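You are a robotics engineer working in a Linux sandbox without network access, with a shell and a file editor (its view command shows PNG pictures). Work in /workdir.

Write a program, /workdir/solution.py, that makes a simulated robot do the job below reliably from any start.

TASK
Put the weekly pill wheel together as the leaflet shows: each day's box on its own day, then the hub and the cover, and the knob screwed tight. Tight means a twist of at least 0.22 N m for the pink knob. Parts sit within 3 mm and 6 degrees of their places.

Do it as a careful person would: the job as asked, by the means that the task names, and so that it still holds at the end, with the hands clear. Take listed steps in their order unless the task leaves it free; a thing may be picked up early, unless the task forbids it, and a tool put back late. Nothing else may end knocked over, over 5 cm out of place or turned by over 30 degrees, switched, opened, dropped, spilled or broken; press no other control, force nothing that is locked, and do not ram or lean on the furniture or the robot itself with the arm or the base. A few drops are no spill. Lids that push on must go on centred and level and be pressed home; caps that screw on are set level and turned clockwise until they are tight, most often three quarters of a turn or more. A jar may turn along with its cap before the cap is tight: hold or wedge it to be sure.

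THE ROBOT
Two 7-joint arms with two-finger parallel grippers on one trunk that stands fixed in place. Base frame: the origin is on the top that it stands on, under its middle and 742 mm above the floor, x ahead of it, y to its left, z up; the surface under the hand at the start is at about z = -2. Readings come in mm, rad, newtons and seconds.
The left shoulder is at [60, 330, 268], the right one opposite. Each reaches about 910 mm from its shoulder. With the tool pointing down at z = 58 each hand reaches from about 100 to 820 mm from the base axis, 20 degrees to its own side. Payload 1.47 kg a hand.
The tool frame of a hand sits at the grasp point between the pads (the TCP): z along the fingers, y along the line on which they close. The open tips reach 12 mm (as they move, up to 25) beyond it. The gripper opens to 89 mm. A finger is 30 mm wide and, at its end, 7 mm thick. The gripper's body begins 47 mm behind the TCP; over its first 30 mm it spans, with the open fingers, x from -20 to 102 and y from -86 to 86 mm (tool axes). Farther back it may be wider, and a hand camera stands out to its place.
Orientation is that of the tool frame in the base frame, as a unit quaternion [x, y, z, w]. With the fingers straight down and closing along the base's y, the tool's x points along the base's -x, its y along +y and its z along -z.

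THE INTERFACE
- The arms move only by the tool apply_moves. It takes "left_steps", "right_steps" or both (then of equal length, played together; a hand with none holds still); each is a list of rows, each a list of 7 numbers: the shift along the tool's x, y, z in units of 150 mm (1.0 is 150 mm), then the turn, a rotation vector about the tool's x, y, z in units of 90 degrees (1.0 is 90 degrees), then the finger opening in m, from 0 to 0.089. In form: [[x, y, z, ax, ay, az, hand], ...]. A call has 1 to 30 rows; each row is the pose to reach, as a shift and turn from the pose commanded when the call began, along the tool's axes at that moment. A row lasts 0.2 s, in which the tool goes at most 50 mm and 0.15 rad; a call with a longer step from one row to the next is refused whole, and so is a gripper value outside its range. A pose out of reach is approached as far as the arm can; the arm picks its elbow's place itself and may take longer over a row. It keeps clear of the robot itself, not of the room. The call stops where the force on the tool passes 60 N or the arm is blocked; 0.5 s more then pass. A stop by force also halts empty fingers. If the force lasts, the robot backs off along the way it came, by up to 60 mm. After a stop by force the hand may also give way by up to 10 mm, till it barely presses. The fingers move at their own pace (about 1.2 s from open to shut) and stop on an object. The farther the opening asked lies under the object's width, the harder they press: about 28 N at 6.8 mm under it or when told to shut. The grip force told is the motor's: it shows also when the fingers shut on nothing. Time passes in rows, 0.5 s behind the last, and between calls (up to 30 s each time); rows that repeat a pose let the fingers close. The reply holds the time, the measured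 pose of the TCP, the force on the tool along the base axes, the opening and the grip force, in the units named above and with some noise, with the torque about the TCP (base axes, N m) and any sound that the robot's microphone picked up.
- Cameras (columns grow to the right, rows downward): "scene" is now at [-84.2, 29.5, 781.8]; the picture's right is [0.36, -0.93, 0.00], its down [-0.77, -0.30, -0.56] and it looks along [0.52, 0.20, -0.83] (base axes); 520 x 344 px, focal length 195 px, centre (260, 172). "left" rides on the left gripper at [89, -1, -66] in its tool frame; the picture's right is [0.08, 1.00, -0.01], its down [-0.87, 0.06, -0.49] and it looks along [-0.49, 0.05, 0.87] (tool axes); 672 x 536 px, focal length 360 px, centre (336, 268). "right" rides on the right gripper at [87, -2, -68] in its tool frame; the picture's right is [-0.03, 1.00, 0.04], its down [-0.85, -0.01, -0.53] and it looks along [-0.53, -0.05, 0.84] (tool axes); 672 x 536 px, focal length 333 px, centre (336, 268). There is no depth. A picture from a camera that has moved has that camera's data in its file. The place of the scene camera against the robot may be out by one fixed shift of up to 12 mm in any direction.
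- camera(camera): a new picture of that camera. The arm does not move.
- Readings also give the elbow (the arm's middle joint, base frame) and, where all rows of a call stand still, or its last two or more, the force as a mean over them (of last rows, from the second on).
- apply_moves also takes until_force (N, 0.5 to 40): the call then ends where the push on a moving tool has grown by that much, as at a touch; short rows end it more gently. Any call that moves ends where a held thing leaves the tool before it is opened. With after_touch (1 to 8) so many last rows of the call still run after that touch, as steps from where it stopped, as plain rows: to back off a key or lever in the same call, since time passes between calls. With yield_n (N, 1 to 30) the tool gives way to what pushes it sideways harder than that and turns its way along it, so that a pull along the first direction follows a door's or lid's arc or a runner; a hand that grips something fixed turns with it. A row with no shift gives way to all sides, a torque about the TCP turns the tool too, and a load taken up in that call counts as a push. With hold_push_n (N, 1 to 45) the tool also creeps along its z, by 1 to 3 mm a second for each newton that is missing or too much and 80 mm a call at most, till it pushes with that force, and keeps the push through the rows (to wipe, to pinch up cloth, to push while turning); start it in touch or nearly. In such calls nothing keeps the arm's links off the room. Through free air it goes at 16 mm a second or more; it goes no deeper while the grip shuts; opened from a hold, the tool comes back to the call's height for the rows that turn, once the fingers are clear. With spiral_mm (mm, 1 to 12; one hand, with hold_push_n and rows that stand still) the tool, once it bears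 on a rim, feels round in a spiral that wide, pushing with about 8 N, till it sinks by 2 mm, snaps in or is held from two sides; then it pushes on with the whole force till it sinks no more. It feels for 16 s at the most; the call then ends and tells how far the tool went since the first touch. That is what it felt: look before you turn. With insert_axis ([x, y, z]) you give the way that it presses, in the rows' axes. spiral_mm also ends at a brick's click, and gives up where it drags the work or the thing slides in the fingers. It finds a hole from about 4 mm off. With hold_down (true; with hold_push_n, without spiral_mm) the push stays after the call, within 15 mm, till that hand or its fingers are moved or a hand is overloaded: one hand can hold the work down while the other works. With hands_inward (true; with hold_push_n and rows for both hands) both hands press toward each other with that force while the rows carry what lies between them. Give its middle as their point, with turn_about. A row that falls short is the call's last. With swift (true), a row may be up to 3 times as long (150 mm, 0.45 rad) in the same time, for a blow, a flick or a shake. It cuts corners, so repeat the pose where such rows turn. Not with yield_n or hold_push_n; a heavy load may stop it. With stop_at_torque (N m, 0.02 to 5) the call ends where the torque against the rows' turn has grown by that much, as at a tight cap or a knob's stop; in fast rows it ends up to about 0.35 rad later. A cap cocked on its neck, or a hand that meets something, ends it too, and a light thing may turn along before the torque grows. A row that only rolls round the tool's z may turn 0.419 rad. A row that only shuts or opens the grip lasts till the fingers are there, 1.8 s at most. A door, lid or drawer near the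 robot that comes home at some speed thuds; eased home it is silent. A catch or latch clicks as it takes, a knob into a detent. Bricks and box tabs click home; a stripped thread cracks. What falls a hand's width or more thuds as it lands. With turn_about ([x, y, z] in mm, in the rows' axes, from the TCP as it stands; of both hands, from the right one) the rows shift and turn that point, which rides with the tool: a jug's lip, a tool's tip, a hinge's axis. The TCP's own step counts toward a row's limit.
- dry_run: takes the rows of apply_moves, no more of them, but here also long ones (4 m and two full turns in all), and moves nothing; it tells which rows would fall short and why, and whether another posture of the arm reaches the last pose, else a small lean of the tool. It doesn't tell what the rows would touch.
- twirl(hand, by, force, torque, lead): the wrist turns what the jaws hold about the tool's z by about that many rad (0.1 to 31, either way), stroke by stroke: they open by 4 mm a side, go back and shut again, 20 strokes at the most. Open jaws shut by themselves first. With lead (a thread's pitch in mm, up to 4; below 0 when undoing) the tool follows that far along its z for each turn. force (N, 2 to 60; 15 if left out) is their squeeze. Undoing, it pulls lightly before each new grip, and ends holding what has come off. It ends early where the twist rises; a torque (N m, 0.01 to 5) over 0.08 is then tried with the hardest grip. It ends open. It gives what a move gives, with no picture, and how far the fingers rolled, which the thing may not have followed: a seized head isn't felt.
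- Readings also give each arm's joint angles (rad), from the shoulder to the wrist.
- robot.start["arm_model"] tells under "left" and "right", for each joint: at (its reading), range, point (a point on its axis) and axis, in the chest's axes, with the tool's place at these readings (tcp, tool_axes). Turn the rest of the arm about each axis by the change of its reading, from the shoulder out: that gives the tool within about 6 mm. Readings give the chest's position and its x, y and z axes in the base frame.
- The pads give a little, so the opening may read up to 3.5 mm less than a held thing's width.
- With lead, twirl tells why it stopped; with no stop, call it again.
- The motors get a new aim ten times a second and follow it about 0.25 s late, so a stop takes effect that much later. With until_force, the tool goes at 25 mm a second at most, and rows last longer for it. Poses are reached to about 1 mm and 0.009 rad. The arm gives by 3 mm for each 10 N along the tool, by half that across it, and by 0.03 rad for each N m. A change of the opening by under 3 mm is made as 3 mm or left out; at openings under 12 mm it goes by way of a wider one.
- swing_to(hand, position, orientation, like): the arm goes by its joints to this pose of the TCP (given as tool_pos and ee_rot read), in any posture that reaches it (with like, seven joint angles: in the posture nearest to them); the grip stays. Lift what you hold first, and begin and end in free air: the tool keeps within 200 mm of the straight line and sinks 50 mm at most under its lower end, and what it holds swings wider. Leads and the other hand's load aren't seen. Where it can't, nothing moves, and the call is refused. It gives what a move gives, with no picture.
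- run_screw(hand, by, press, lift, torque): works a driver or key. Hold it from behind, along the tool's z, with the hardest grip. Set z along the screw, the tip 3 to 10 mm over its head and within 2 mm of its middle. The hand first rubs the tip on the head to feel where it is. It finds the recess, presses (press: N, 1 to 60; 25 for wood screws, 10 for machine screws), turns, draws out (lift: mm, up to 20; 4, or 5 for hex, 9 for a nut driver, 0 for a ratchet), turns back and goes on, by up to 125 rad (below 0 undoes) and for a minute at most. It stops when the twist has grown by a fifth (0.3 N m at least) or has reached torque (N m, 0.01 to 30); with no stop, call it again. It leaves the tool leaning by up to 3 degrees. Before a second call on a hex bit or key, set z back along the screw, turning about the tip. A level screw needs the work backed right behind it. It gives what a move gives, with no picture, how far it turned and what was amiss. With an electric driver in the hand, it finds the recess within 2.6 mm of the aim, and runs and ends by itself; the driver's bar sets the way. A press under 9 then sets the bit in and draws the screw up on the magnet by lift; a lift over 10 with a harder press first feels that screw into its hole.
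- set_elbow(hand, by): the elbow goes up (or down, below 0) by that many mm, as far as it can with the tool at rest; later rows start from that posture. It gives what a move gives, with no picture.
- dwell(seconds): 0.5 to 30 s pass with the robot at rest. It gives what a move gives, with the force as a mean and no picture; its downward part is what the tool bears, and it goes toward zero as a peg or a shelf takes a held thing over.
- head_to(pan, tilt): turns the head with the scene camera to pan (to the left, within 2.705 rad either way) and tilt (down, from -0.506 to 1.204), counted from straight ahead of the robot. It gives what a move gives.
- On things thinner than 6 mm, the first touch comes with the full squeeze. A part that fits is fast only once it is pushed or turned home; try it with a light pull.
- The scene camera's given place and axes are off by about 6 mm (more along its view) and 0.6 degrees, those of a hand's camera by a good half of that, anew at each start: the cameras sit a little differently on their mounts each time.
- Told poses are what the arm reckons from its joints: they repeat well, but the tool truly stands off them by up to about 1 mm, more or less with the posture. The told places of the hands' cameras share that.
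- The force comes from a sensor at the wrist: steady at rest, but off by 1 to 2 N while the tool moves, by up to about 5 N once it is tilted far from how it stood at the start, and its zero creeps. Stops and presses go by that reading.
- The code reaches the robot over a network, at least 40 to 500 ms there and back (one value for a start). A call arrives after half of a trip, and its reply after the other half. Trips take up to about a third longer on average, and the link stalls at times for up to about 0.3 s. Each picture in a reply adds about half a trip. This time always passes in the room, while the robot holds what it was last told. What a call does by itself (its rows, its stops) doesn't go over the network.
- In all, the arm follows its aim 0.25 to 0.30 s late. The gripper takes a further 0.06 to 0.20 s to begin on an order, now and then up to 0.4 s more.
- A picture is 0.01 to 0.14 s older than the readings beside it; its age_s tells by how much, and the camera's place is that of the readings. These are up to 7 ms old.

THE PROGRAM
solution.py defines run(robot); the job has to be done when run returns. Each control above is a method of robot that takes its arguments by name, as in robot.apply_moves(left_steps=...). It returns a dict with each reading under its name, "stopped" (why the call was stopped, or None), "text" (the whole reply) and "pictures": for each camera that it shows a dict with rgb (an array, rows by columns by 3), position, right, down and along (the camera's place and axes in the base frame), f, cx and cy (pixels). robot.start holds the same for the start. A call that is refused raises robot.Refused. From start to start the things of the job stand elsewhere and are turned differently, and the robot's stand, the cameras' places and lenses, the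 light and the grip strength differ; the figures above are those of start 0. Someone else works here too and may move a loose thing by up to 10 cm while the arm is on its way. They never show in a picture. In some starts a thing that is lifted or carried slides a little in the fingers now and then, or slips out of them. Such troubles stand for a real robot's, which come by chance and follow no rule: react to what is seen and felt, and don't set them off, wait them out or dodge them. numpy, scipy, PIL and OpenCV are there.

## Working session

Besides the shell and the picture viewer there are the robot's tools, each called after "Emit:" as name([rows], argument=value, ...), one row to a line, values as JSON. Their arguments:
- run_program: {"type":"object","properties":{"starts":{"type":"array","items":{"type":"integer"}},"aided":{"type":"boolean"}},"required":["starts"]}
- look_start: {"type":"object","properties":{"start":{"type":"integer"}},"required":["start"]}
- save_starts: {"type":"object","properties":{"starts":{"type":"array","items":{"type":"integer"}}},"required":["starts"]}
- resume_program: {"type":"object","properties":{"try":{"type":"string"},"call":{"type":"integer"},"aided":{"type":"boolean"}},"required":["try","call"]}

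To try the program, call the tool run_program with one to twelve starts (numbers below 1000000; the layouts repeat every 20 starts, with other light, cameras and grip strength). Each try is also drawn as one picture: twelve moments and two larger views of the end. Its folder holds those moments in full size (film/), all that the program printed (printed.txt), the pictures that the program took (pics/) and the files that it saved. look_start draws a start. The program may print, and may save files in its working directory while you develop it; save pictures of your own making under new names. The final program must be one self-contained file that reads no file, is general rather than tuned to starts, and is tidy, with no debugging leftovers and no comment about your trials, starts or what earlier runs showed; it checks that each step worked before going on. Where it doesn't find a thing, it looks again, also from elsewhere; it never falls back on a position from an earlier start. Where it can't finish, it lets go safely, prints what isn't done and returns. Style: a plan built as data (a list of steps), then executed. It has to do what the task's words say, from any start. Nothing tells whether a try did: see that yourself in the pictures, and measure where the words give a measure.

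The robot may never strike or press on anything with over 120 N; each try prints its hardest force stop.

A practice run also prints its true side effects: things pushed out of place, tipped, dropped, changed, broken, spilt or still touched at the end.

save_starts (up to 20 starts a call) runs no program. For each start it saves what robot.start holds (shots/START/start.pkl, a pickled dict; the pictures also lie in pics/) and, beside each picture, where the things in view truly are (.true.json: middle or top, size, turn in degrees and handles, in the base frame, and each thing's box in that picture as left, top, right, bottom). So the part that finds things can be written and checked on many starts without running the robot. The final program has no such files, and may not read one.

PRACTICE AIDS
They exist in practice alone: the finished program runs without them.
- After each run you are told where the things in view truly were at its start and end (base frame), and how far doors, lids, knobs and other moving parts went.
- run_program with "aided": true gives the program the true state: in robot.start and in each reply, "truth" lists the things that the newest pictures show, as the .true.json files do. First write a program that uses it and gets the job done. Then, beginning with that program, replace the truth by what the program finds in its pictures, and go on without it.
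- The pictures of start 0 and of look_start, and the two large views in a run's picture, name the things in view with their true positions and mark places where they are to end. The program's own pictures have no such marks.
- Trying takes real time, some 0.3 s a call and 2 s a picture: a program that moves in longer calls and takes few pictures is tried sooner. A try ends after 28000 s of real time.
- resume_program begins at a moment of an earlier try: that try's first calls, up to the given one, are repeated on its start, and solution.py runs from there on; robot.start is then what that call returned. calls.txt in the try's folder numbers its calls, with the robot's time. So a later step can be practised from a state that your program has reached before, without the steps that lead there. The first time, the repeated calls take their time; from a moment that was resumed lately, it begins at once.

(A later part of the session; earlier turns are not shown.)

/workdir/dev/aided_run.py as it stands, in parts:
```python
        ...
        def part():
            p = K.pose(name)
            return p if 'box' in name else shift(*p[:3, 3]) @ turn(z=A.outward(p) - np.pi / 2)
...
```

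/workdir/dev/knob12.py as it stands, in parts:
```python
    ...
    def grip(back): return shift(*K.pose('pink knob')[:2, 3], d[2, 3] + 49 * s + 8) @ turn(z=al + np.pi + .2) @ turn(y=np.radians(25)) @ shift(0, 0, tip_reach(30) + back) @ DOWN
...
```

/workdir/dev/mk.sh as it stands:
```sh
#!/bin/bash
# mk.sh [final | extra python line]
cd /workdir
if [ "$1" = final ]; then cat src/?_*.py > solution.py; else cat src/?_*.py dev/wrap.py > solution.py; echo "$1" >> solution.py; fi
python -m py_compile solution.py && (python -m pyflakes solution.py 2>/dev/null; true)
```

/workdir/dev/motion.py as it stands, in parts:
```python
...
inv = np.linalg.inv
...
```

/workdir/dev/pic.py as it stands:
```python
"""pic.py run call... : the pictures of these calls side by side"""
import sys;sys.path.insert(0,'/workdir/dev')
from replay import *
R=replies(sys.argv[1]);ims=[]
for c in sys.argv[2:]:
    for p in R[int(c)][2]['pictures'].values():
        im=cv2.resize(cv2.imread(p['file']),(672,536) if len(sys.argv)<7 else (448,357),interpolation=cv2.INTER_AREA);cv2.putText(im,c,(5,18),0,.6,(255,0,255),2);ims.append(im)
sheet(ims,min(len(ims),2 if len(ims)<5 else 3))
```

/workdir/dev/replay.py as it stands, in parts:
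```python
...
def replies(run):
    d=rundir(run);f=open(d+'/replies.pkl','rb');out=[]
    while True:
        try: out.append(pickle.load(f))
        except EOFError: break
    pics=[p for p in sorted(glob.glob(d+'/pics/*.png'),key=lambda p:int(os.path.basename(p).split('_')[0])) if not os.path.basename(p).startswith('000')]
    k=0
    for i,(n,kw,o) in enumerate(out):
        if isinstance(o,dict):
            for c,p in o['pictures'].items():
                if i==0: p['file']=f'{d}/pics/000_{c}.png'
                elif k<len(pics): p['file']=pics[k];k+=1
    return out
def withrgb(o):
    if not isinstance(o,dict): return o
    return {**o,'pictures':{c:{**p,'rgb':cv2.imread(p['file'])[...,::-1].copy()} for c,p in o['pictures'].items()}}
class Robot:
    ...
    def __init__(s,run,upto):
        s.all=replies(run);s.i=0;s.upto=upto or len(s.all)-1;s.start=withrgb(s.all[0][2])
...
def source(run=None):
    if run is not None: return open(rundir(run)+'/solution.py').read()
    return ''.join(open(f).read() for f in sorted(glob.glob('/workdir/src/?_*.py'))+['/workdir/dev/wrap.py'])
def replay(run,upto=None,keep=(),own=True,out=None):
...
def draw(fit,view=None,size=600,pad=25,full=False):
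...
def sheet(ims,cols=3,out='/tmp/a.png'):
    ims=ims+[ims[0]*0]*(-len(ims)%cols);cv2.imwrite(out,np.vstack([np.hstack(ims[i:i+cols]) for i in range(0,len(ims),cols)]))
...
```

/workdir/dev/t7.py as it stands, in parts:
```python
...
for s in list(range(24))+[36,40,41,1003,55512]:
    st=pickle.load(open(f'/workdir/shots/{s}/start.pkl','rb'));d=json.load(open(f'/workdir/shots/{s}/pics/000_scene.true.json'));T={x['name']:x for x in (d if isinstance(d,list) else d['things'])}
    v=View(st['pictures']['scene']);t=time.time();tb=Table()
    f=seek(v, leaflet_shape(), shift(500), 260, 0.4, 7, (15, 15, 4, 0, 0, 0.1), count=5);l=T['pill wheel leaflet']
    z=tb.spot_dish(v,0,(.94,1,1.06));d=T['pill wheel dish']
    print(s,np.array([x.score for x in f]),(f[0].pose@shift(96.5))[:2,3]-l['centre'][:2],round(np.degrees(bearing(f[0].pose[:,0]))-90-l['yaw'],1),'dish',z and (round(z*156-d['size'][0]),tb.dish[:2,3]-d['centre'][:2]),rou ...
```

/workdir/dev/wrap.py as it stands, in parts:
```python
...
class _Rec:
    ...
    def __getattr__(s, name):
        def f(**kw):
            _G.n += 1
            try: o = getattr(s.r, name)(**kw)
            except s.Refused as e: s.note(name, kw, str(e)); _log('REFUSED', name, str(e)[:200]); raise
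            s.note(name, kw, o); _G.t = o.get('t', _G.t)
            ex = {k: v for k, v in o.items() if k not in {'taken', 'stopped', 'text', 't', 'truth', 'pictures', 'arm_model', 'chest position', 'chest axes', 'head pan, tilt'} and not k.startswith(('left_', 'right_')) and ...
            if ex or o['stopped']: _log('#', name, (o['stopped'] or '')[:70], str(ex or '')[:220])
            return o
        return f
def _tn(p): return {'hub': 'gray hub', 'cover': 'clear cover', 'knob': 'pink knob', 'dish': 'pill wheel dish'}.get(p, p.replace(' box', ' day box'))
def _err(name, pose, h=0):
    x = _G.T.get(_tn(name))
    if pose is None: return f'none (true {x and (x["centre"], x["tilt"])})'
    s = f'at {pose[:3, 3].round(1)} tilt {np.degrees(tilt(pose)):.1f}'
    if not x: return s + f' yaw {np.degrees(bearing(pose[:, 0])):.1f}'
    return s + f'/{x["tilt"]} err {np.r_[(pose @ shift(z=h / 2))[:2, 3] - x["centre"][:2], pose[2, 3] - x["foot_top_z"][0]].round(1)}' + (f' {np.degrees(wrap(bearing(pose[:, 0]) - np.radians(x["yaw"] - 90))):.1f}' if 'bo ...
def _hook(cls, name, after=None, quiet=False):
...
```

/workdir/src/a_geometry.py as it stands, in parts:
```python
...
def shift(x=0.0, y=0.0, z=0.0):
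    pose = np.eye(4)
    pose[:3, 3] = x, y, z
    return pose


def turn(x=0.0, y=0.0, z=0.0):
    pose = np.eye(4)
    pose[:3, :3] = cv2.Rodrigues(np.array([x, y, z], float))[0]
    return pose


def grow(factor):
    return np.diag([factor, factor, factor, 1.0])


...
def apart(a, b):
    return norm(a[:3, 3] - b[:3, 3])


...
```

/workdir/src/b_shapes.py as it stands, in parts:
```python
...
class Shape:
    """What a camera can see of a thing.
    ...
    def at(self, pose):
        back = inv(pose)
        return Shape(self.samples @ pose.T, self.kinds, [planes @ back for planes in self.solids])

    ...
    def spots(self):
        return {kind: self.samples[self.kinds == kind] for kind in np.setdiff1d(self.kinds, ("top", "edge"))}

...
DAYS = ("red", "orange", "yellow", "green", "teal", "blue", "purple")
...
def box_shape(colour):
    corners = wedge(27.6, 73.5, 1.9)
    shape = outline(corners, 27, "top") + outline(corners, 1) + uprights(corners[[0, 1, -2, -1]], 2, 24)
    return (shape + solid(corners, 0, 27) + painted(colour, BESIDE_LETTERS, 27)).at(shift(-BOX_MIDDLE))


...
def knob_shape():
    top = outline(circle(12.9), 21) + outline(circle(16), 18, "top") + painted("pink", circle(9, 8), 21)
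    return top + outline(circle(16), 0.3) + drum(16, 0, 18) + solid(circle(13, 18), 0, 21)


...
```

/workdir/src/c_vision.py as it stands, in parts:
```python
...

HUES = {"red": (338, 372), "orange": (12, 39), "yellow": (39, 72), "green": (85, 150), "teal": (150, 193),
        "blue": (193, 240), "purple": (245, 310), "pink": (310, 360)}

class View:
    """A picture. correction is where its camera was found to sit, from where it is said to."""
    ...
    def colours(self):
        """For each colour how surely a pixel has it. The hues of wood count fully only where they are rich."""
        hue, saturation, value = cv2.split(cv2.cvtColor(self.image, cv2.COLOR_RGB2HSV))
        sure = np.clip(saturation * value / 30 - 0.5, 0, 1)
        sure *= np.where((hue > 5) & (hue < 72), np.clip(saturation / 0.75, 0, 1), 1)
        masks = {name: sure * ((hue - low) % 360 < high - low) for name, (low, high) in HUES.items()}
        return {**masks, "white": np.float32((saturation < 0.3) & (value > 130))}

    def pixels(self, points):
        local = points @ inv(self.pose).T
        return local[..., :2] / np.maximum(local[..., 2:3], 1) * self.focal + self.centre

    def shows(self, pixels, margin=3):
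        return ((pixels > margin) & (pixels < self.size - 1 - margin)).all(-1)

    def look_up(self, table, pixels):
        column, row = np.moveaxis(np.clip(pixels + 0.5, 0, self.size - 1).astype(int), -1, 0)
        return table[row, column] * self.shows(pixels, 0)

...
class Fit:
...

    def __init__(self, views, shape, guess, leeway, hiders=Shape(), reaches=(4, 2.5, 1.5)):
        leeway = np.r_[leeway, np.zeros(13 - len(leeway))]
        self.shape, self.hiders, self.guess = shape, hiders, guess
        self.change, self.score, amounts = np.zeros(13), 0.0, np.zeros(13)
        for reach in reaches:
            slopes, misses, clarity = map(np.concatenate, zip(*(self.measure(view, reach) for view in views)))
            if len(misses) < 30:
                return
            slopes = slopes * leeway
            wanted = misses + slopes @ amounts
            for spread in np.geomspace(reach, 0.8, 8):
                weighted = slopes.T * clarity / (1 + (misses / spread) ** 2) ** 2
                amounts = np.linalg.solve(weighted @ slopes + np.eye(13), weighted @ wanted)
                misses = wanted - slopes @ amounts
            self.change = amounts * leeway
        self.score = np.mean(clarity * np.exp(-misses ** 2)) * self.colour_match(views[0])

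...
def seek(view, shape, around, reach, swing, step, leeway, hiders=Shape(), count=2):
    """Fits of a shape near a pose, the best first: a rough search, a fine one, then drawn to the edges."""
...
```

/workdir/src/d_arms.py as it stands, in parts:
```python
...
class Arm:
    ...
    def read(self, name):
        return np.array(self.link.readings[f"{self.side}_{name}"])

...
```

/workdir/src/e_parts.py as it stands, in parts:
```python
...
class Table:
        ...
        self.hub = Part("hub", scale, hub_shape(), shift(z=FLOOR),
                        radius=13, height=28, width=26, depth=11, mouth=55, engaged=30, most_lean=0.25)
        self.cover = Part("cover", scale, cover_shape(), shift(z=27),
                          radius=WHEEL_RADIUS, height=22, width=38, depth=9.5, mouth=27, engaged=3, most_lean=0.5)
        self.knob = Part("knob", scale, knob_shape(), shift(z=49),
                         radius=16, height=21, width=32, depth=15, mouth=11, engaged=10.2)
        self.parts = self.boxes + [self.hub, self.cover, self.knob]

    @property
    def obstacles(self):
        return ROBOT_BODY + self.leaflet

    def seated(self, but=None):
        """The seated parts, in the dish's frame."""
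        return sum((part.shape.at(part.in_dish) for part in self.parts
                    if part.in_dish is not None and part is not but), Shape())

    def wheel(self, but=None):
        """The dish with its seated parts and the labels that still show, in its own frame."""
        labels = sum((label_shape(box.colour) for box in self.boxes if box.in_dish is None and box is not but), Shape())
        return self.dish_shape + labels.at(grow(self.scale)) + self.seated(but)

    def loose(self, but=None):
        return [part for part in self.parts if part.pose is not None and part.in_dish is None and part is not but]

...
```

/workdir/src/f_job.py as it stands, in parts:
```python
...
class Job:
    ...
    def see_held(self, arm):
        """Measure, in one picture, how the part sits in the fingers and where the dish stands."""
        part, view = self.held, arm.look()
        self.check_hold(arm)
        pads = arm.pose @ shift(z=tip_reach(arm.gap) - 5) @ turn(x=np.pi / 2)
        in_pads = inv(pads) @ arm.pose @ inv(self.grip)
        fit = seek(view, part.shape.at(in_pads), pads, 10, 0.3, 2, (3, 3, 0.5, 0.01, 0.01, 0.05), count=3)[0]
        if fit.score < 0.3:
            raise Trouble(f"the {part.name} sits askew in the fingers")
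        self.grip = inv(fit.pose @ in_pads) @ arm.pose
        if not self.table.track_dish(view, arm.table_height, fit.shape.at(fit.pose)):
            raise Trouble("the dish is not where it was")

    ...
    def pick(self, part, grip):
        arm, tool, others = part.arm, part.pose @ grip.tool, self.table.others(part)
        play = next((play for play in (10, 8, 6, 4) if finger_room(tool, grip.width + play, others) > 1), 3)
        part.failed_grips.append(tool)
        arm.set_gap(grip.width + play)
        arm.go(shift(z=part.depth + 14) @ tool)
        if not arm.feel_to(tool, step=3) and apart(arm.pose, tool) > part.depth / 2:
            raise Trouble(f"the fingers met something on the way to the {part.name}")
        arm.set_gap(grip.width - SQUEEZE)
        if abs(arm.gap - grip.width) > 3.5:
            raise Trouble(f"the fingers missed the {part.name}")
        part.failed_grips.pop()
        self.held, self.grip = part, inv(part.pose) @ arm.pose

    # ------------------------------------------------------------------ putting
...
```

```bash
cd /workdir && sed -i "s/if ex or o\['stopped'\]: _log('#', name, (o\['stopped'\] or '')\[:70\], str(ex or '')\[:220\])/ex = {k: v for k, v in ex.items() if not k.startswith('stopped in')}\n            if ex or o['stopped']: _log('#', name, (o['stopped'] or '').replace('the force on the tool changed by as much as was asked', 'touch').split(';')[0][:90], str(ex or '')[:220])/" dev/wrap.py; sed -n 20,110p runs/037_start36/log.txt | cut -c1-210 | grep -v track_dish | sed "s/ {'stopped in.*//"
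```

```text
  28     spot blue box True at [361.1 236.   -1.5] tilt 0.0/0 err [ 1.1 -1.   3.5] -0.5 scores [0.93 0.92 0.79 0.57]
  28     spot teal box True at [435.5 347.1  -1.5] tilt 0.0/0 err [ 1.5 -2.9  3.5] -0.8 scores [0.88 0.87 0.54 0.48]
  31    spot green box True at [308.7 307.4  -4.9] tilt 0.0/0 err [-0.3 -0.6  0.1] 0.2 scores [0.8  0.79 0.78 0.38]
  35    pick green box lean 0.00 True roll 1.38 gap -0.08 room 50.15
  39    see_held at [348.8  51.2  55.4] tilt 0.7/0 err [ 0.8  0.4 -0.6] -0.2 in tool [-0.7 -0.9 40.6] misfit [ 0.87 58.52  0.01] sc 0.80 scores [0.89 0.89 0.8  0.8 ]
  42    see_held at [348.2  52.4  10.6] tilt 1.0/0 err [ 0.2  0.2 -0.4] -0.3 in tool [-0.3 -0.7 40.8] misfit [ 0.35 13.62  0.02] sc 0.76 scores [0.84 0.84 0.76 0.7 ]
  46    see_held at [349.4  52.6  -2.8] tilt 0.4/1 err [ 0.4  0.5 -0.8] -0.1 in tool [-0.9 -0.5 41.4] misfit [1.43 0.24 0.01] sc 0.71 scores [0.86 0.86 0.71 0.68]
  52    check_seats at [303.1  66.9  -8. ] tilt 0.0/0 err [ 0.1 -0.1  0. ] -0.2 yaw -134.0 | gre[ 0.79 -1.5   0.02] at [348.4  51.9  -4.8] tilt 0.8/0 err [-0.4 -0.1 -0.8] 0.2 scores [0.89 0.85 0.84 0.74]
  52 > install yellow box t=105.5
  55    spot yellow box True at [360.7 341.8  -3.9] tilt 0.0/0 err [ 0.7 -0.2  1.1] -0.3 scores [0.94 0.94 0.94 0.45]
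  59    pick yellow box lean 0.00 True roll -1.07 gap -0.08 room 100.20
  62    see_held at [345.5  87.9  46.5] tilt 5.4/0 err [ 3.1 -6.1 -7.5] -0.5 in tool [10.6  0.5 49.4] misfit [ 6.62 49.41  0.09] sc 0.37 scores [0.8  0.8  0.37 0.34]
  65    see_held at [342.5  92.4  10.3] tilt 0.4/6 err [ 3.6 -6.6 -4.7] -0.3 in tool [10.1  0.6 49.5] misfit [ 0.58 13.49  0.01] sc 0.50 scores [0.7  0.7  0.5  0.49]
  68  # apply_moves stopped in row 3 (left hand): the force on the tool changed by as much
  69    see_held at [341.   98.4  -1.8] tilt 23.2/6 err [ 2.7 -5.8 -6.8] 0.0 in tool [ 3.5  0.  51.5] misfit [2.11 0.14 0.41] sc 0.48 scores [0.62 0.62 0.48 0.38]
  71    see_held at [338.5 102.9  -1.7] tilt 35.7/6 err [  2.5  -3.3 -18.7] -0.2 in tool [-1.8 -0.6 62.7] misfit [ 3.79 -0.87  0.62] sc 0.51 scores [0.6  0.6  0.51 0.4 ]
  74  # apply_moves stopped in row 3 (left hand): the force on the tool changed by as much
  75    see_held at [338.5 101.7   9.3] tilt 5.6/42 err [ 5.1 -7.3  6.3] -0.5 in tool [-4.4 -0.7 49.8] misfit [ 8.49 11.48  0.1 ] sc 0.37 scores [0.41 0.39 0.37 0.27]
  77    see_held at [335.8 104.8  14.5] tilt 14.7/42 err [ 3.5 -4.9  7.5] -1.6 in tool [-6.3 -0.4 46.1] misfit [10.85 17.7   0.26] sc 0.44 scores [0.77 0.77 0.44 0.44]
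  79  # apply_moves stopped in row 17 (left hand): the force on the tool changed by as muc
  80    see_held at [339.1 101.3  12.2] tilt 8.1/57 err [ 0.1 -0.2 17.2] -1.6 in tool [-7.5 -0.6 35.2] misfit [ 7.08 15.31  0.14] sc 0.43 scores [0.75 0.75 0.43 0.43]
  82    see_held at [339.  101.4  15. ] tilt 8.8/57 err [ 0.1 -0.1 17. ] -1.5 in tool [-7.6 -0.9 35.4] misfit [ 7.65 18.54  0.15] sc 0.42 scores [0.8  0.8  0.42 0.42]
  84  # apply_moves stopped in row 6 (left hand): the force on the tool changed by as much
  85    see_held at [343.9  93.   12.8] tilt 0.2/65 err [ 1.  -1.  15.8] -1.5 in tool [-8.  -1.1 36.2] misfit [ 0.32 16.06  0.  ] sc 0.39 scores [0.75 0.75 0.39 0.37]
  87    see_held at [343.1  93.8  19.7] tilt 5.2/65 err [-0.6  0.7 18.7] 0.0 in tool [-5.8 -0.7 34.2] misfit [ 1.79 23.23  0.09] sc 0.38 scores [0.78 0.78 0.38 0.37]
  89  # apply_moves stopped in row 7 (left hand): the force on the tool changed by as much
  90    see_held at [344.1  91.8  15.3] tilt 4.6/60 err [-0.4  0.7 19.3] -0.1 in tool [-4.8 -0.5 34.1] misfit [ 0.68 19.    0.08] sc 0.44 scores [0.79 0.79 0.44 0.42]
  92    see_held at [344.4  90.   21.4] tilt 15.7/60 err [-1.4  0.9 22.4] -0.3 in tool [-1.7  0.  34.5] misfit [ 1.52 24.5   0.27] sc 0.48 scores [0.77 0.77 0.48 0.46]
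  94  # apply_moves stopped in row 2 (left hand): the force on the tool changed by as much
  95    see_held at [344.1  93.8   9.8] tilt 7.3/45 err [-0.1 -0.5 14.8] 0.7 in tool [-6.4  0.1 38. ] misfit [ 1.67 13.21  0.13] sc 0.49 scores [0.79 0.79 0.49 0.48]
  96  TROUBLE install the yellow box does not go into its seat
  96 > recover t=165.5
  96  > set_down  t=165.5
  99   # apply_moves stopped in row 11 (left hand): the force on the tool changed by as muc
 102  > find_dish left t=178.1
 105 > install yellow box t=183.8
 108    spot yellow box False none (true ([362.0, 313.0, 8.0], 0)) scores [0.11 0.11 0.08 0.08]
 108  > find yellow box t=188.6
 111     spot yellow box True at [364.1 310.7  -0.7] tilt 0.0/0 err [ 2.1 -2.3  4.3] -0.8 scores [0.87 0.84 0.54 0.46]
 114    spot yellow box True at [362.1 312.2  -3.9] tilt 0.0/0 err [ 0.1 -0.8  1.1] -0.4 scores [0.92 0.91 0.57 0.41]
 118    pick yellow box lean 0.00 True roll -2.08 gap -0.08 room 45.90
 121    see_held at [349.3  83.4  43.8] tilt 6.4/0 err [  3.6  -8.3 -11.2] -1.2 in tool [14.8  0.9 53.7] misfit [10.21 46.69  0.11] sc 0.40 scores [0.73 0.73 0.4  0.32]
 124    see_held at [343.8  95.1  10.2] tilt 2.3/6 err [ 4.  -6.3 -9.8] -0.3 in tool [13.8  0.7 53.5] misfit [ 0.72 13.35  0.04] sc 0.52 scores [0.68 0.68 0.52 0.37]
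 128    see_held at [337.8 103.1   7.8] tilt 3.3/4 err [-1.8  0.5 -0.2] 0.0 in tool [ 2.3  0.9 44.1] misfit [10.29 10.78  0.06] sc 0.51 scores [0.64 0.64 0.51 0.37]
 130    see_held at [337.9 102.8  12.1] tilt 3.4/4 err [-2.7  0.2  0.1] 0.2 in tool [ 2.7  1.  43.9] misfit [10.09 15.02  0.06] sc 0.57 scores [0.67 0.57 0.54 0.51]
 134    see_held at [350.2  84.2   5.1] tilt 0.7/1 err [ 4.3 -8.9  6.1] -0.4 in tool [13.8  0.8 35.8] misfit [10.54  8.52  0.01] sc 0.39 scores [0.71 0.62 0.39 0.27]
 136    see_held at [349.6  85.1   0.1] tilt 3.2/1 err [ 4.3 -7.3 -3.9] -0.8 in tool [13.5  0.7 46.3] misfit [8.59 3.29 0.06] sc 0.34 scores [0.7  0.7  0.34 0.31]
 139  # apply_moves stopped in row 3 (left hand): the force on the tool changed by as much
 140    see_held at [348.5  88.9  -7.1] tilt 5.2/4 err [  4.9 -10.2  -9.1] -1.4 in tool [18.3  1.1 52.5] misfit [ 4.71 -4.08  0.09] sc 0.37 scores [0.64 0.64 0.37 0.3 ]
 142    see_held at [346.2  93.2  15.1] tilt 5.7/4 err [ 4.8 -8.9 -3.9] -0.3 in tool [13.6  0.6 47.4] misfit [ 2.22 18.02  0.1 ] sc 0.50 scores [0.69 0.69 0.5  0.3 ]
 145  # apply_moves stopped in row 3 (left hand): the force on the tool changed by as much
 146    see_held at [347.8  92.1  -8.3] tilt 1.4/2 err [  6.  -11.1 -13.3] -0.3 in tool [16.   0.3 56.7] misfit [ 2.81 -5.54  0.02] sc 0.37 scores [0.5  0.5  0.37 0.34]
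 148    see_held at [341.7 102.   -7.9] tilt 26.3/2 err [  3.8  -6.7 -30.9] 0.0 in tool [ 4.4  0.4 73.9] misfit [ 3.68 -6.15  0.46] sc 0.46 scores [0.61 0.61 0.46 0.43]
 152    see_held at [345.4  94.9 -14.5] tilt 2.2/28 err [  9.7 -16.6 -27.5] 0.7 in tool [-4.4  0.  83.9] misfit [  0.82 -11.27   0.04] sc 0.43 scores [0.57 0.57 0.43 0.42]
 158    check_seats at [306.5  67.5  -8.1] tilt 0.0/0 err [-0.5 -0.5 -0.1] -0.5 yaw -133.0 | yel!![ 4.87 -2.98  0.06] at [346.3  88.2  -6.4] tilt 3.6/63 err [ -3.2 -12.2   1.6] 25.1 scores [0.9  0.9  0.87 0.78]
 161    check_seats at [306.4  67.1  -8. ] tilt 0.0/0 err [-0.6 -0.9 -0. ] -0.6 yaw -133.0 | yel!![4.74 2.49 0.09] at [347.5  98.1  -0.8] tilt 4.8/63 err [-3.6 -3.2  7.2] 25.7 scores [0.91 0.91 0.85 0.83]
 161  TROUBLE install yellow box not seated
 161 > recover t=261.9
 162  > find_dish left t=263.6
```

```bash
cd /workdir && python dev/pic.py 37 39 62 65 121 && cp /tmp/a.png /tmp/b.png && python dev/replay.py 37 39 62 65
```

```text
(no output)
```

View /tmp/b.png

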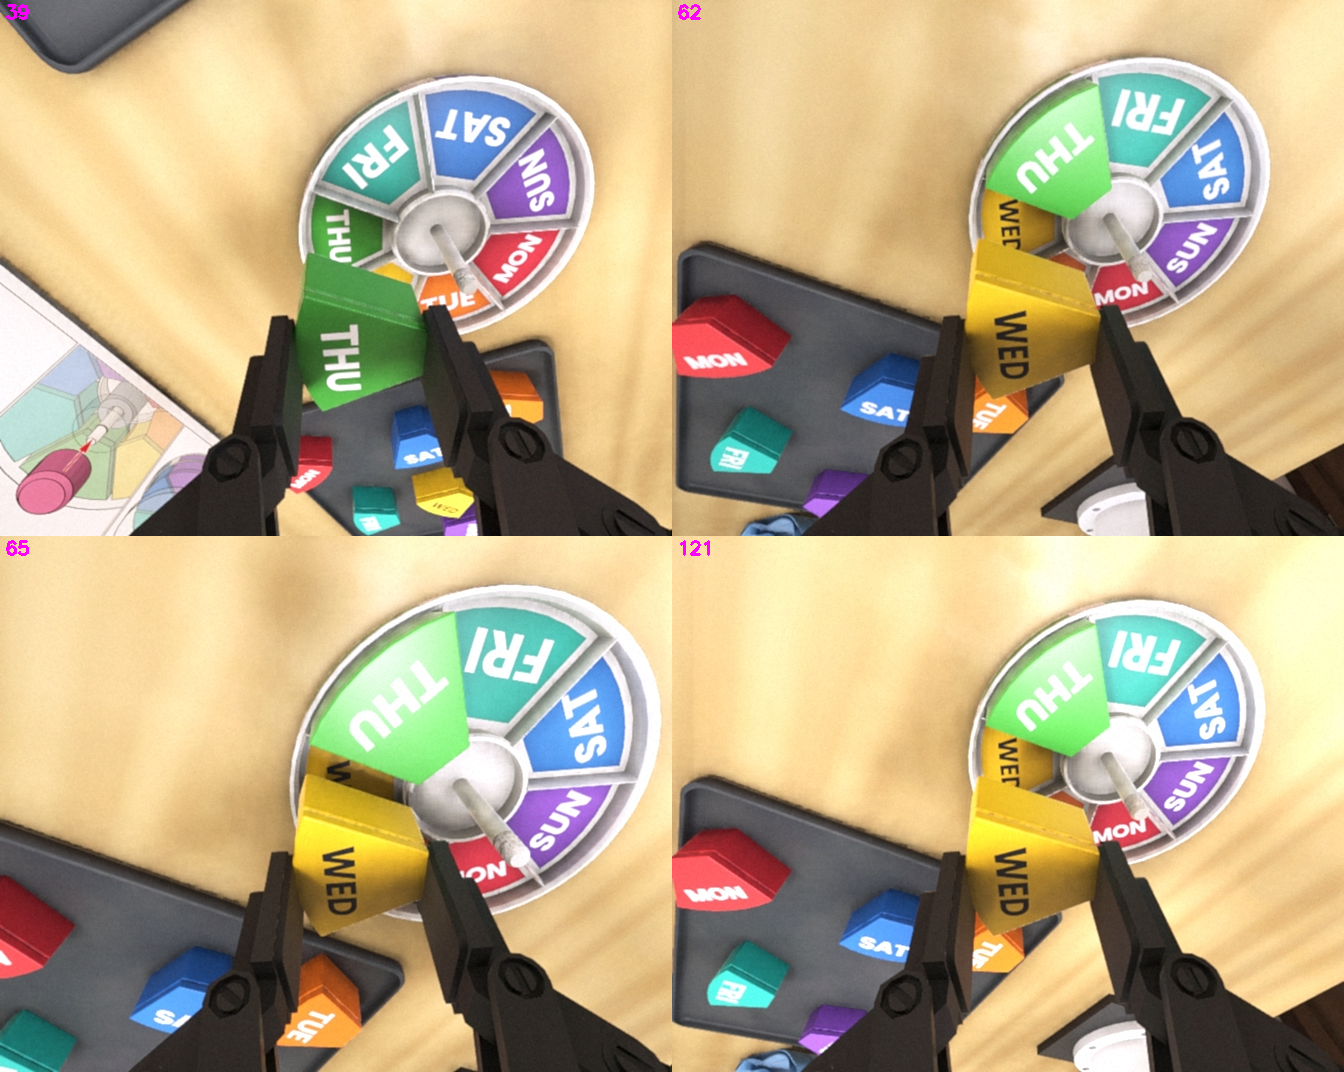

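View /tmp/a.png

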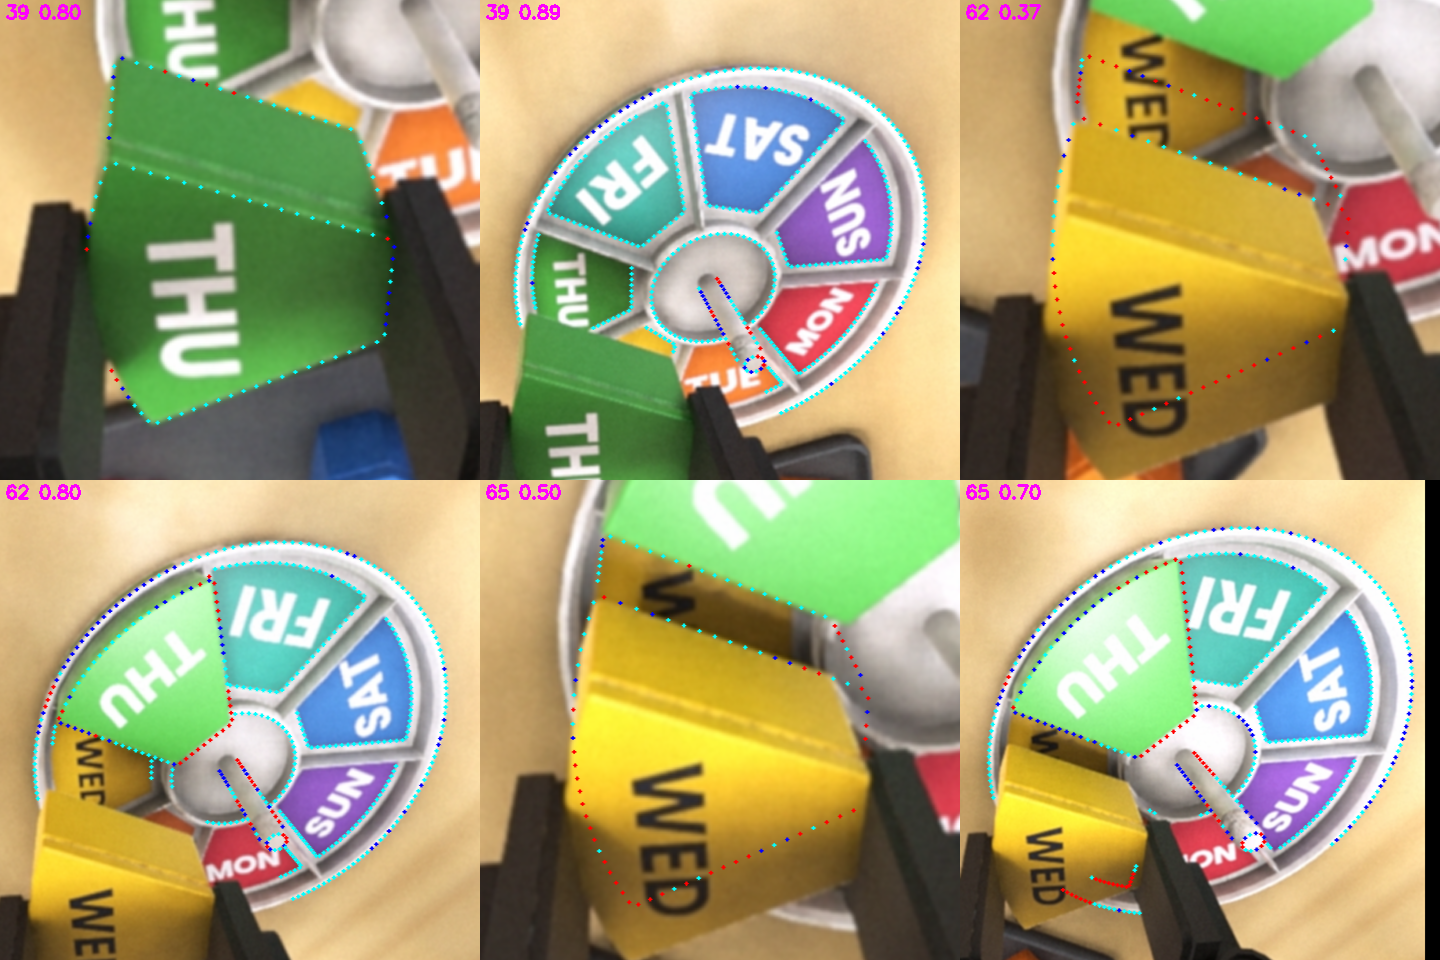

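```bash
cd /workdir && cat > dev/hues.py <<'EOF'
import sys;sys.path.insert(0,'/workdir/dev')
from replay import *
exec(source())
H={}
def take(v,T,tag):
    d=T.get('pill wheel dish');s=d['size'][0]/156 if d else 1
    hsv=cv2.cvtColor(v.image,cv2.COLOR_RGB2HSV)
    for c in DAYS+('pink',):
        x=T.get(c+' day box') if c!='pink' else T.get('pink knob')
        if not x: continue
        P=shift(*x['centre'][:2],x['foot_top_z'][0])@turn(z=np.radians(x['yaw']-90))
        sh=(box_shape(c) if c!='pink' else knob_shape()).at(P@grow(s));px=v.pixels(sh.spots[c][:,0])
        if not v.shows(px).all(): continue
        q=np.array([v.look_up(hsv[...,i],px) for i in range(3)]).T
        q=q[q[:,1]*q[:,2]>35]
        if len(q)<7: continue
        if c in('red','pink'): q[:,0]=(q[:,0]+180)%360+180
        H.setdefault(c,[]).append(np.median(q,0))
for d in sorted(glob.glob('/workdir/shots/*')):
    st=pickle.load(open(d+'/start.pkl','rb'))
    T={}
    for f in glob.glob(d+'/pics/*.true.json'):
        j=json.load(open(f));j=j if isinstance(j,list) else j.get('things',j)
        T.update({x['name']:x for x in j})
    for c in('left','right'): take(View(st['pictures'][c]),T,d)
for c,q in H.items():
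    q=np.array(q);print(c,len(q),'hue',np.percentile(q[:,0],[0,10,50,90,100]).round(),'sat',np.percentile(q[:,1],[0,10,50,100]),'val',np.percentile(q[:,2],[0,50,100]).round())
R=replies(37)
for n in(62,65,121):
    v=View(withrgb(R[n][2])['pictures']['left']);hsv=cv2.cvtColor(v.image,cv2.COLOR_RGB2HSV)
    print([hsv[y,x].round(2) for x,y in((380,330),(380,355),(350,270),(200,100))])
EOF
python dev/hues.py
```

```text
red 18 hue [357. 358. 362. 371. 377.] sat [0.41 0.45 0.66 0.83] val [182. 237. 255.]
orange 19 hue [26. 28. 33. 38. 60.] sat [0.17 0.62 0.76 0.89] val [198. 245. 255.]
yellow 19 hue [43. 46. 54. 59. 62.] sat [0.42 0.54 0.69 0.83] val [197. 244. 255.]
green 15 hue [104. 105. 110. 114. 125.] sat [0.41 0.49 0.51 0.59] val [145. 170. 228.]
teal 20 hue [161. 168. 172. 182. 184.] sat [0.28 0.42 0.58 0.74] val [146. 198. 242.]
pink 19 hue [330. 332. 346. 353. 355.] sat [0.32 0.34 0.39 0.49] val [166. 223. 254.]
blue 18 hue [205. 211. 217. 220. 222.] sat [0.4  0.45 0.6  0.72] val [162. 205. 238.]
purple 11 hue [275. 280. 283. 294. 302.] sat [0.3  0.36 0.44 0.55] val [149. 197. 229.]
[array([ 40.77,   0.78, 163.05], dtype=float32), array([ 38.75,   0.7 , 138.17], dtype=float32), array([ 46.27,   0.81, 213.61], dtype=float32), array([ 39.24,   0.38, 233.84], dtype=float32)]
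[array([ 43.27,   0.81, 217.92], dtype=float32), array([ 38.16,   0.71, 136.79], dtype=float32), array([ 48.13,   0.85, 209.81], dtype=float32), array([ 43.33,   0.29, 253.97], dtype=float32)]
[array([ 40.94,   0.77, 186.41], dtype=float32), array([ 38.17,   0.68, 146.85], dtype=float32), array([ 46.03,   0.8 , 243.53], dtype=float32), array([ 42.7 ,   0.36, 254.92], dtype=float32)]
```

```bash
cd /workdir && python - <<'EOF'
import re
def sub(f,a,b,n=1):
    s=open(f).read();assert s.count(a)>=1,(f,a);open(f,'w').write(s.replace(a,b))
open('dev/ed.py','w').write('''def sub(f,a,b):
    import glob
    f=glob.glob(f'/workdir/src/{f}_*.py')[0] if len(f)==1 else f
    s=open(f).read();assert s.count(a)==1,(f,s.count(a),a);open(f,'w').write(s.replace(a,b))
''')
exec(open('dev/ed.py').read())
sub('c','''HUES = {"red": (338, 372), "orange": (12, 39), "yellow": (39, 72), "green": (85, 150), "teal": (150, 193),
        "blue": (193, 240), "purple": (245, 310), "pink": (310, 360)}''','''HUES = {"red": (335, 385), "orange": (16, 47), "yellow": (35, 78), "green": (80, 152), "teal": (144, 199),
        "blue": (191, 245), "purple": (245, 322), "pink": (310, 372)}''')
sub('c','''        masks = {name: sure * ((hue - low) % 360 < high - low) for name, (low, high) in HUES.items()}''',
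'''        masks = {name: sure * np.interp(hue, (low, low + 8, high - 8, high), (0, 1, 1, 0), period=360)
                 for name, (low, high) in HUES.items()}''')
sub('b','''    @property
    def edges(self):
        return self.samples[np.isin(self.kinds, ("top", "edge"))]
''','''    @property
    def unpainted(self):
        chosen = np.isin(self.kinds, ("top", "edge"))
        return Shape(self.samples[chosen], self.kinds[chosen], self.solids)

    @property
    def edges(self):
        return self.unpainted.samples
''')
sub('f','''        fit = seek(view, part.shape.at(in_pads), pads,''','''        fit = seek(view, part.shape.unpainted.at(in_pads), pads,''')
EOF
python - <<'EOF'
import sys;sys.path.insert(0,'/workdir/dev')
from replay import *
o=io.StringIO();ns=replay(37,96,own=False,out=o)
print('\n'.join(l[:200] for l in o.getvalue().split('\n') if 'see_held' in l or 'TROUB' in l))
EOF
```

```text
DIVERGED at 65 camera apply_moves
  39    see_held at [348.8  51.2  55.4] tilt 0.7/0 err [ 0.8  0.4 -0.6] -0.2 in tool [-0.7 -0.9 40.6] misfit [ 0.87 58.52  0.01] sc 0.80 scores [0.89 0.89 0.8  0.8 ]
  42    see_held at [348.2  52.4  10.6] tilt 1.0/0 err [ 0.2  0.2 -0.4] -0.3 in tool [-0.3 -0.7 40.8] misfit [ 0.35 13.62  0.02] sc 0.76 scores [0.84 0.84 0.76 0.7 ]
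  46    see_held at [349.4  52.6  -2.8] tilt 0.4/1 err [ 0.4  0.5 -0.8] -0.1 in tool [-0.9 -0.5 41.4] misfit [1.43 0.24 0.01] sc 0.71 scores [0.86 0.86 0.71 0.68]
  62    see_held at [341.2  94.1  52.6] tilt 0.3/0 err [-1.8  1.2 -1.4] -0.2 in tool [ 3.1  0.7 43.3] misfit [ 2.28 55.55  0.01] sc 0.55 scores [0.75 0.75 0.55 0.43]
```

```bash
cd /workdir && python - <<'EOF'
import sys;sys.path.insert(0,'/workdir/dev')
from replay import *
o=io.StringIO();ns=replay(37,62,own=False,out=o,keep=[62])
F=[f for f in ns['_G'].fits if f.n==62][:4]
ims=[draw(f,size=480) for f in F]
for f in F: print(f.change[:6],f.score)
F[0].change*=0;ims.append(draw(F[0],size=480))
sheet(ims)
EOF
```

```text
[-2.26  2.68  0.08  0.   -0.   -0.  ] 0.5543010544951553
[ 2.27 -2.4  -0.05  0.   -0.   -0.02] 0.4260029994196339
[-0.42 -0.18  0.6  -0.01  0.01  0.01] 0.4265963343730332
[ 1.06 -1.95 -0.33 -0.    0.    0.01] 0.3506946346530256
```

View /tmp/a.png

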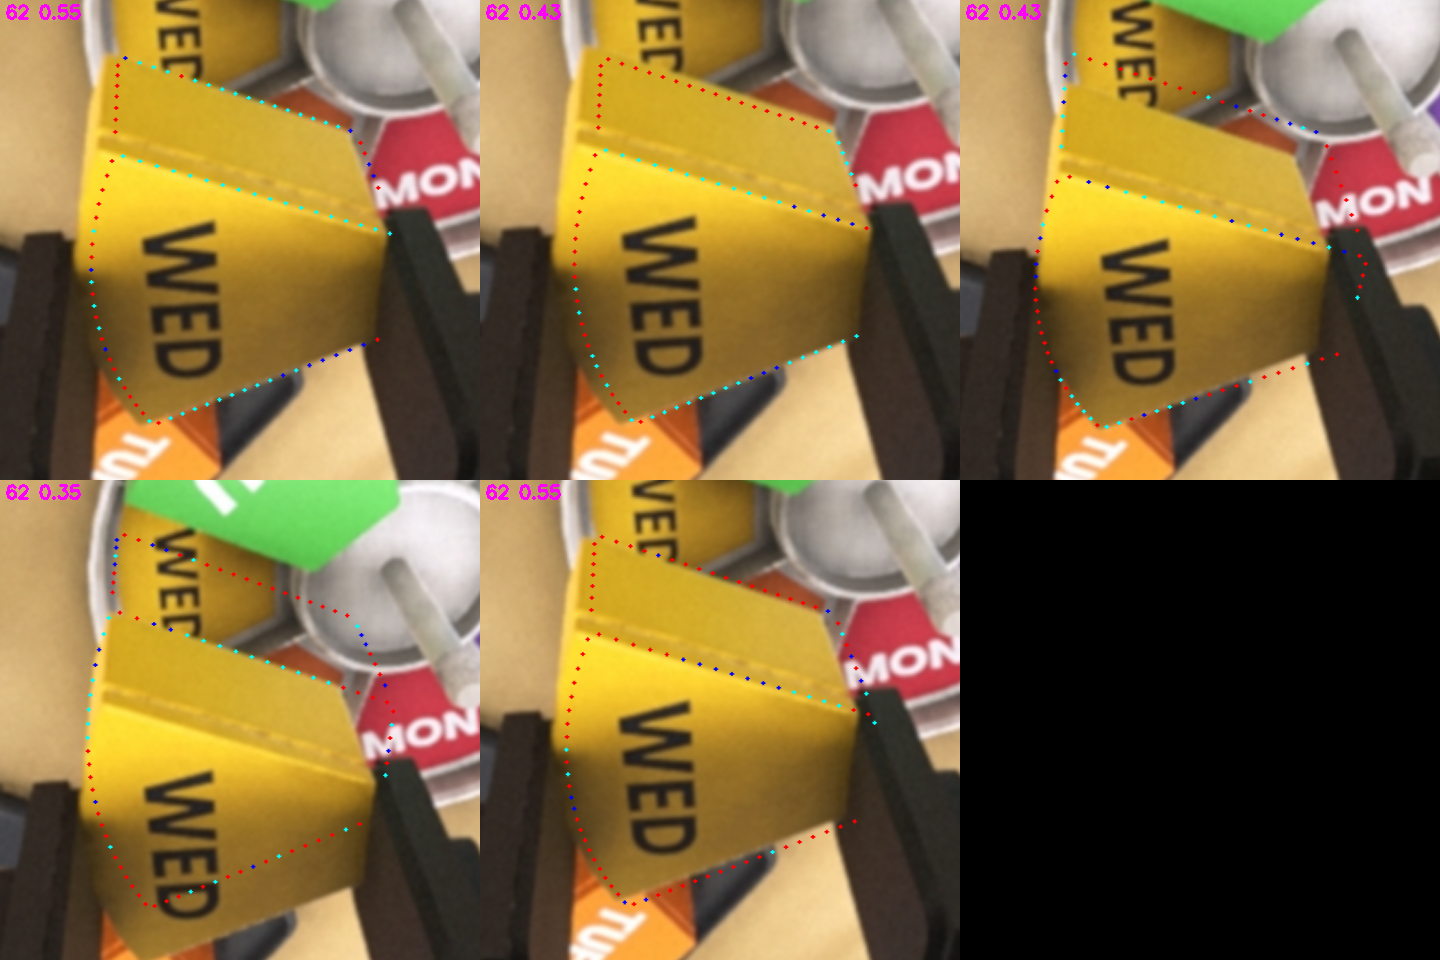

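```bash
cd /workdir && python - <<'EOF'
exec(open('dev/ed.py').read())
sub('c','''    def __init__(self, views, shape, guess, leeway, hiders=Shape(), reaches=(4, 2.5, 1.5)):''','''    def __init__(self, views, shape, guess, leeway, hiders=Shape(), reaches=()):''')
sub('c','''        for reach in reaches:
''','''        for reach in reaches or np.geomspace(max(3, 3 * views[0].focal / apart(views[0].pose, guess)), 1.5, 4):
''')
sub('f','''        self.held, self.grip = part, inv(part.pose) @ arm.pose
''','''        x, _, z = (inv(tool) @ arm.pose)[:3, 3]
        self.held, self.grip = part, grip.tool @ shift(x, 0, z)
''')
EOF
python - <<'EOF'
import sys;sys.path.insert(0,'/workdir/dev')
from replay import *
o=io.StringIO();ns=replay(37,62,own=False,out=o)
print('\n'.join(l[:200] for l in o.getvalue().split('\n') if 'see_held' in l or 'TROUB' in l))
EOF
dev/mk.sh
```

```text
DIVERGED at 48 apply_moves camera
  39    see_held at [348.8  51.3  55.4] tilt 0.6/0 err [ 0.8  0.4 -0.6] -0.2 in tool [-0.7 -0.9 40.6] misfit [ 0.85 58.49  0.01] sc 0.80 scores [0.89 0.89 0.8  0.8 ]
  42    see_held at [348.   51.6  11.3] tilt 0.9/0 err [ 0.1 -0.3  0.3] -0.3 in tool [ 0.5 -0.7 40.1] misfit [ 0.31 14.27  0.02] sc 0.70 scores [0.84 0.84 0.7  0.7 ]
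  46    see_held at [350.6  54.9  -4.6] tilt 0.6/1 err [ 1.6  2.7 -2.6] 0.1 in tool [-3.5 -0.9 43.1] misfit [ 3.86 -1.49  0.02] sc 0.72 scores [0.85 0.85 0.72 0.72]
```

Emit:
run_program(starts=[36], aided=true)

```text
start 36: the program ran to its end; ended at 934 s after 536 calls; force stops 0; side effects: none; picture: runs/038_start36/film.png
truly, at the start (base frame, mm): pill wheel dish middle [303.0, 67.0, 20.0], turned -134.0 degrees; red day box middle [464.0, 233.0, 8.0], turned -147.0 degrees; orange day box middle [291.0, 219.0, 8.0], turned 87.0 degrees; yellow day box middle [360.0, 342.0, 8.0], turned 122.0 degrees; green day box middle [309.0, 308.0, 8.0], turned -106.0 degrees; teal day box middle [434.0, 350.0, 8.0], turned 84.0 degrees; blue day box middle [360.0, 237.0, 8.0], turned -176.0 degrees; purple day box middle [357.0, 410.0, 8.0], turned -105.0 degrees; gray hub middle [294.0, -309.0, 9.0], turned 124.0 degrees; clear cover middle [337.0, -180.0, 6.0], turned 4.0 degrees; pink knob middle [389.0, -323.0, 5.0], turned 134.0 degrees; pill wheel leaflet middle [623.0, 59.0, 124.0], turned -87.0 degrees; cover tray middle [341.0, -209.0, -3.0], turned -86.0 degrees; day box tray middle [370.0, 328.0, -3.0], turned -89.0 degrees; blue pajama top middle [324.0, 601.0, 21.0], its own corners (two of the hem, then the upper outer ends) [[348.0, 612.0, 4.0], [325.0, 620.0, -7.0], [258.0, 685.0, -7.0], [357.0, 503.0, 7.0]], the middle of its top edge [274.0, 580.0, -7.0], 22% lying open
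truly, at the end (base frame, mm): pill wheel dish middle [303.0, 66.0, 20.0], turned -135.0 degrees; red day box middle [270.0, 100.0, 9.0], turned -135.0 degrees; orange day box middle [308.0, 112.0, 9.0], turned 174.0 degrees; yellow day box middle [343.0, 91.0, 9.0], turned 122.0 degrees; green day box middle [348.0, 49.0, 9.0], turned 71.0 degrees; teal day box middle [319.0, 21.0, 9.0], turned 19.0 degrees; blue day box middle [278.0, 26.0, 9.0], turned -32.0 degrees; purple day box middle [256.0, 61.0, 9.0], turned -83.0 degrees; gray hub middle [303.0, 66.0, 9.0], turned -174.0 degrees; clear cover middle [303.0, 66.0, 27.0], turned 40.0 degrees; pink knob middle [394.0, -325.0, 9.0], turned 145.0 degrees; day box tray middle [370.0, 328.0, -3.0], turned -89.0 degrees; pill wheel leaflet middle [623.0, 59.0, 124.0], turned -87.0 degrees; cover tray middle [344.0, -200.0, -3.0], turned -85.0 degrees; blue pajama top middle [324.0, 601.0, 21.0], its own corners (two of the hem, then the upper outer ends) [[348.0, 612.0, 4.0], [325.0, 620.0, -7.0], [258.0, 685.0, -7.0], [357.0, 503.0, 7.0]], the middle of its top edge [274.0, 580.0, -7.0], 22% lying open
install yellow box: the fingers met something on the way to the yellow box
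install cover: the dish is not where it was
install cover: the dish is not where it was
install cover: the dish is not where it was
install cover: the dish is not where it was
screw_on: the dish is not where it was
screw_on: the dish is not where it was
screw_on: the dish is not where it was
screw_on: the dish is not where it was
screw_on: the dish is not where it was
screw_on: the dish is not where it was
not done: screw_on, tighten, inspect
```

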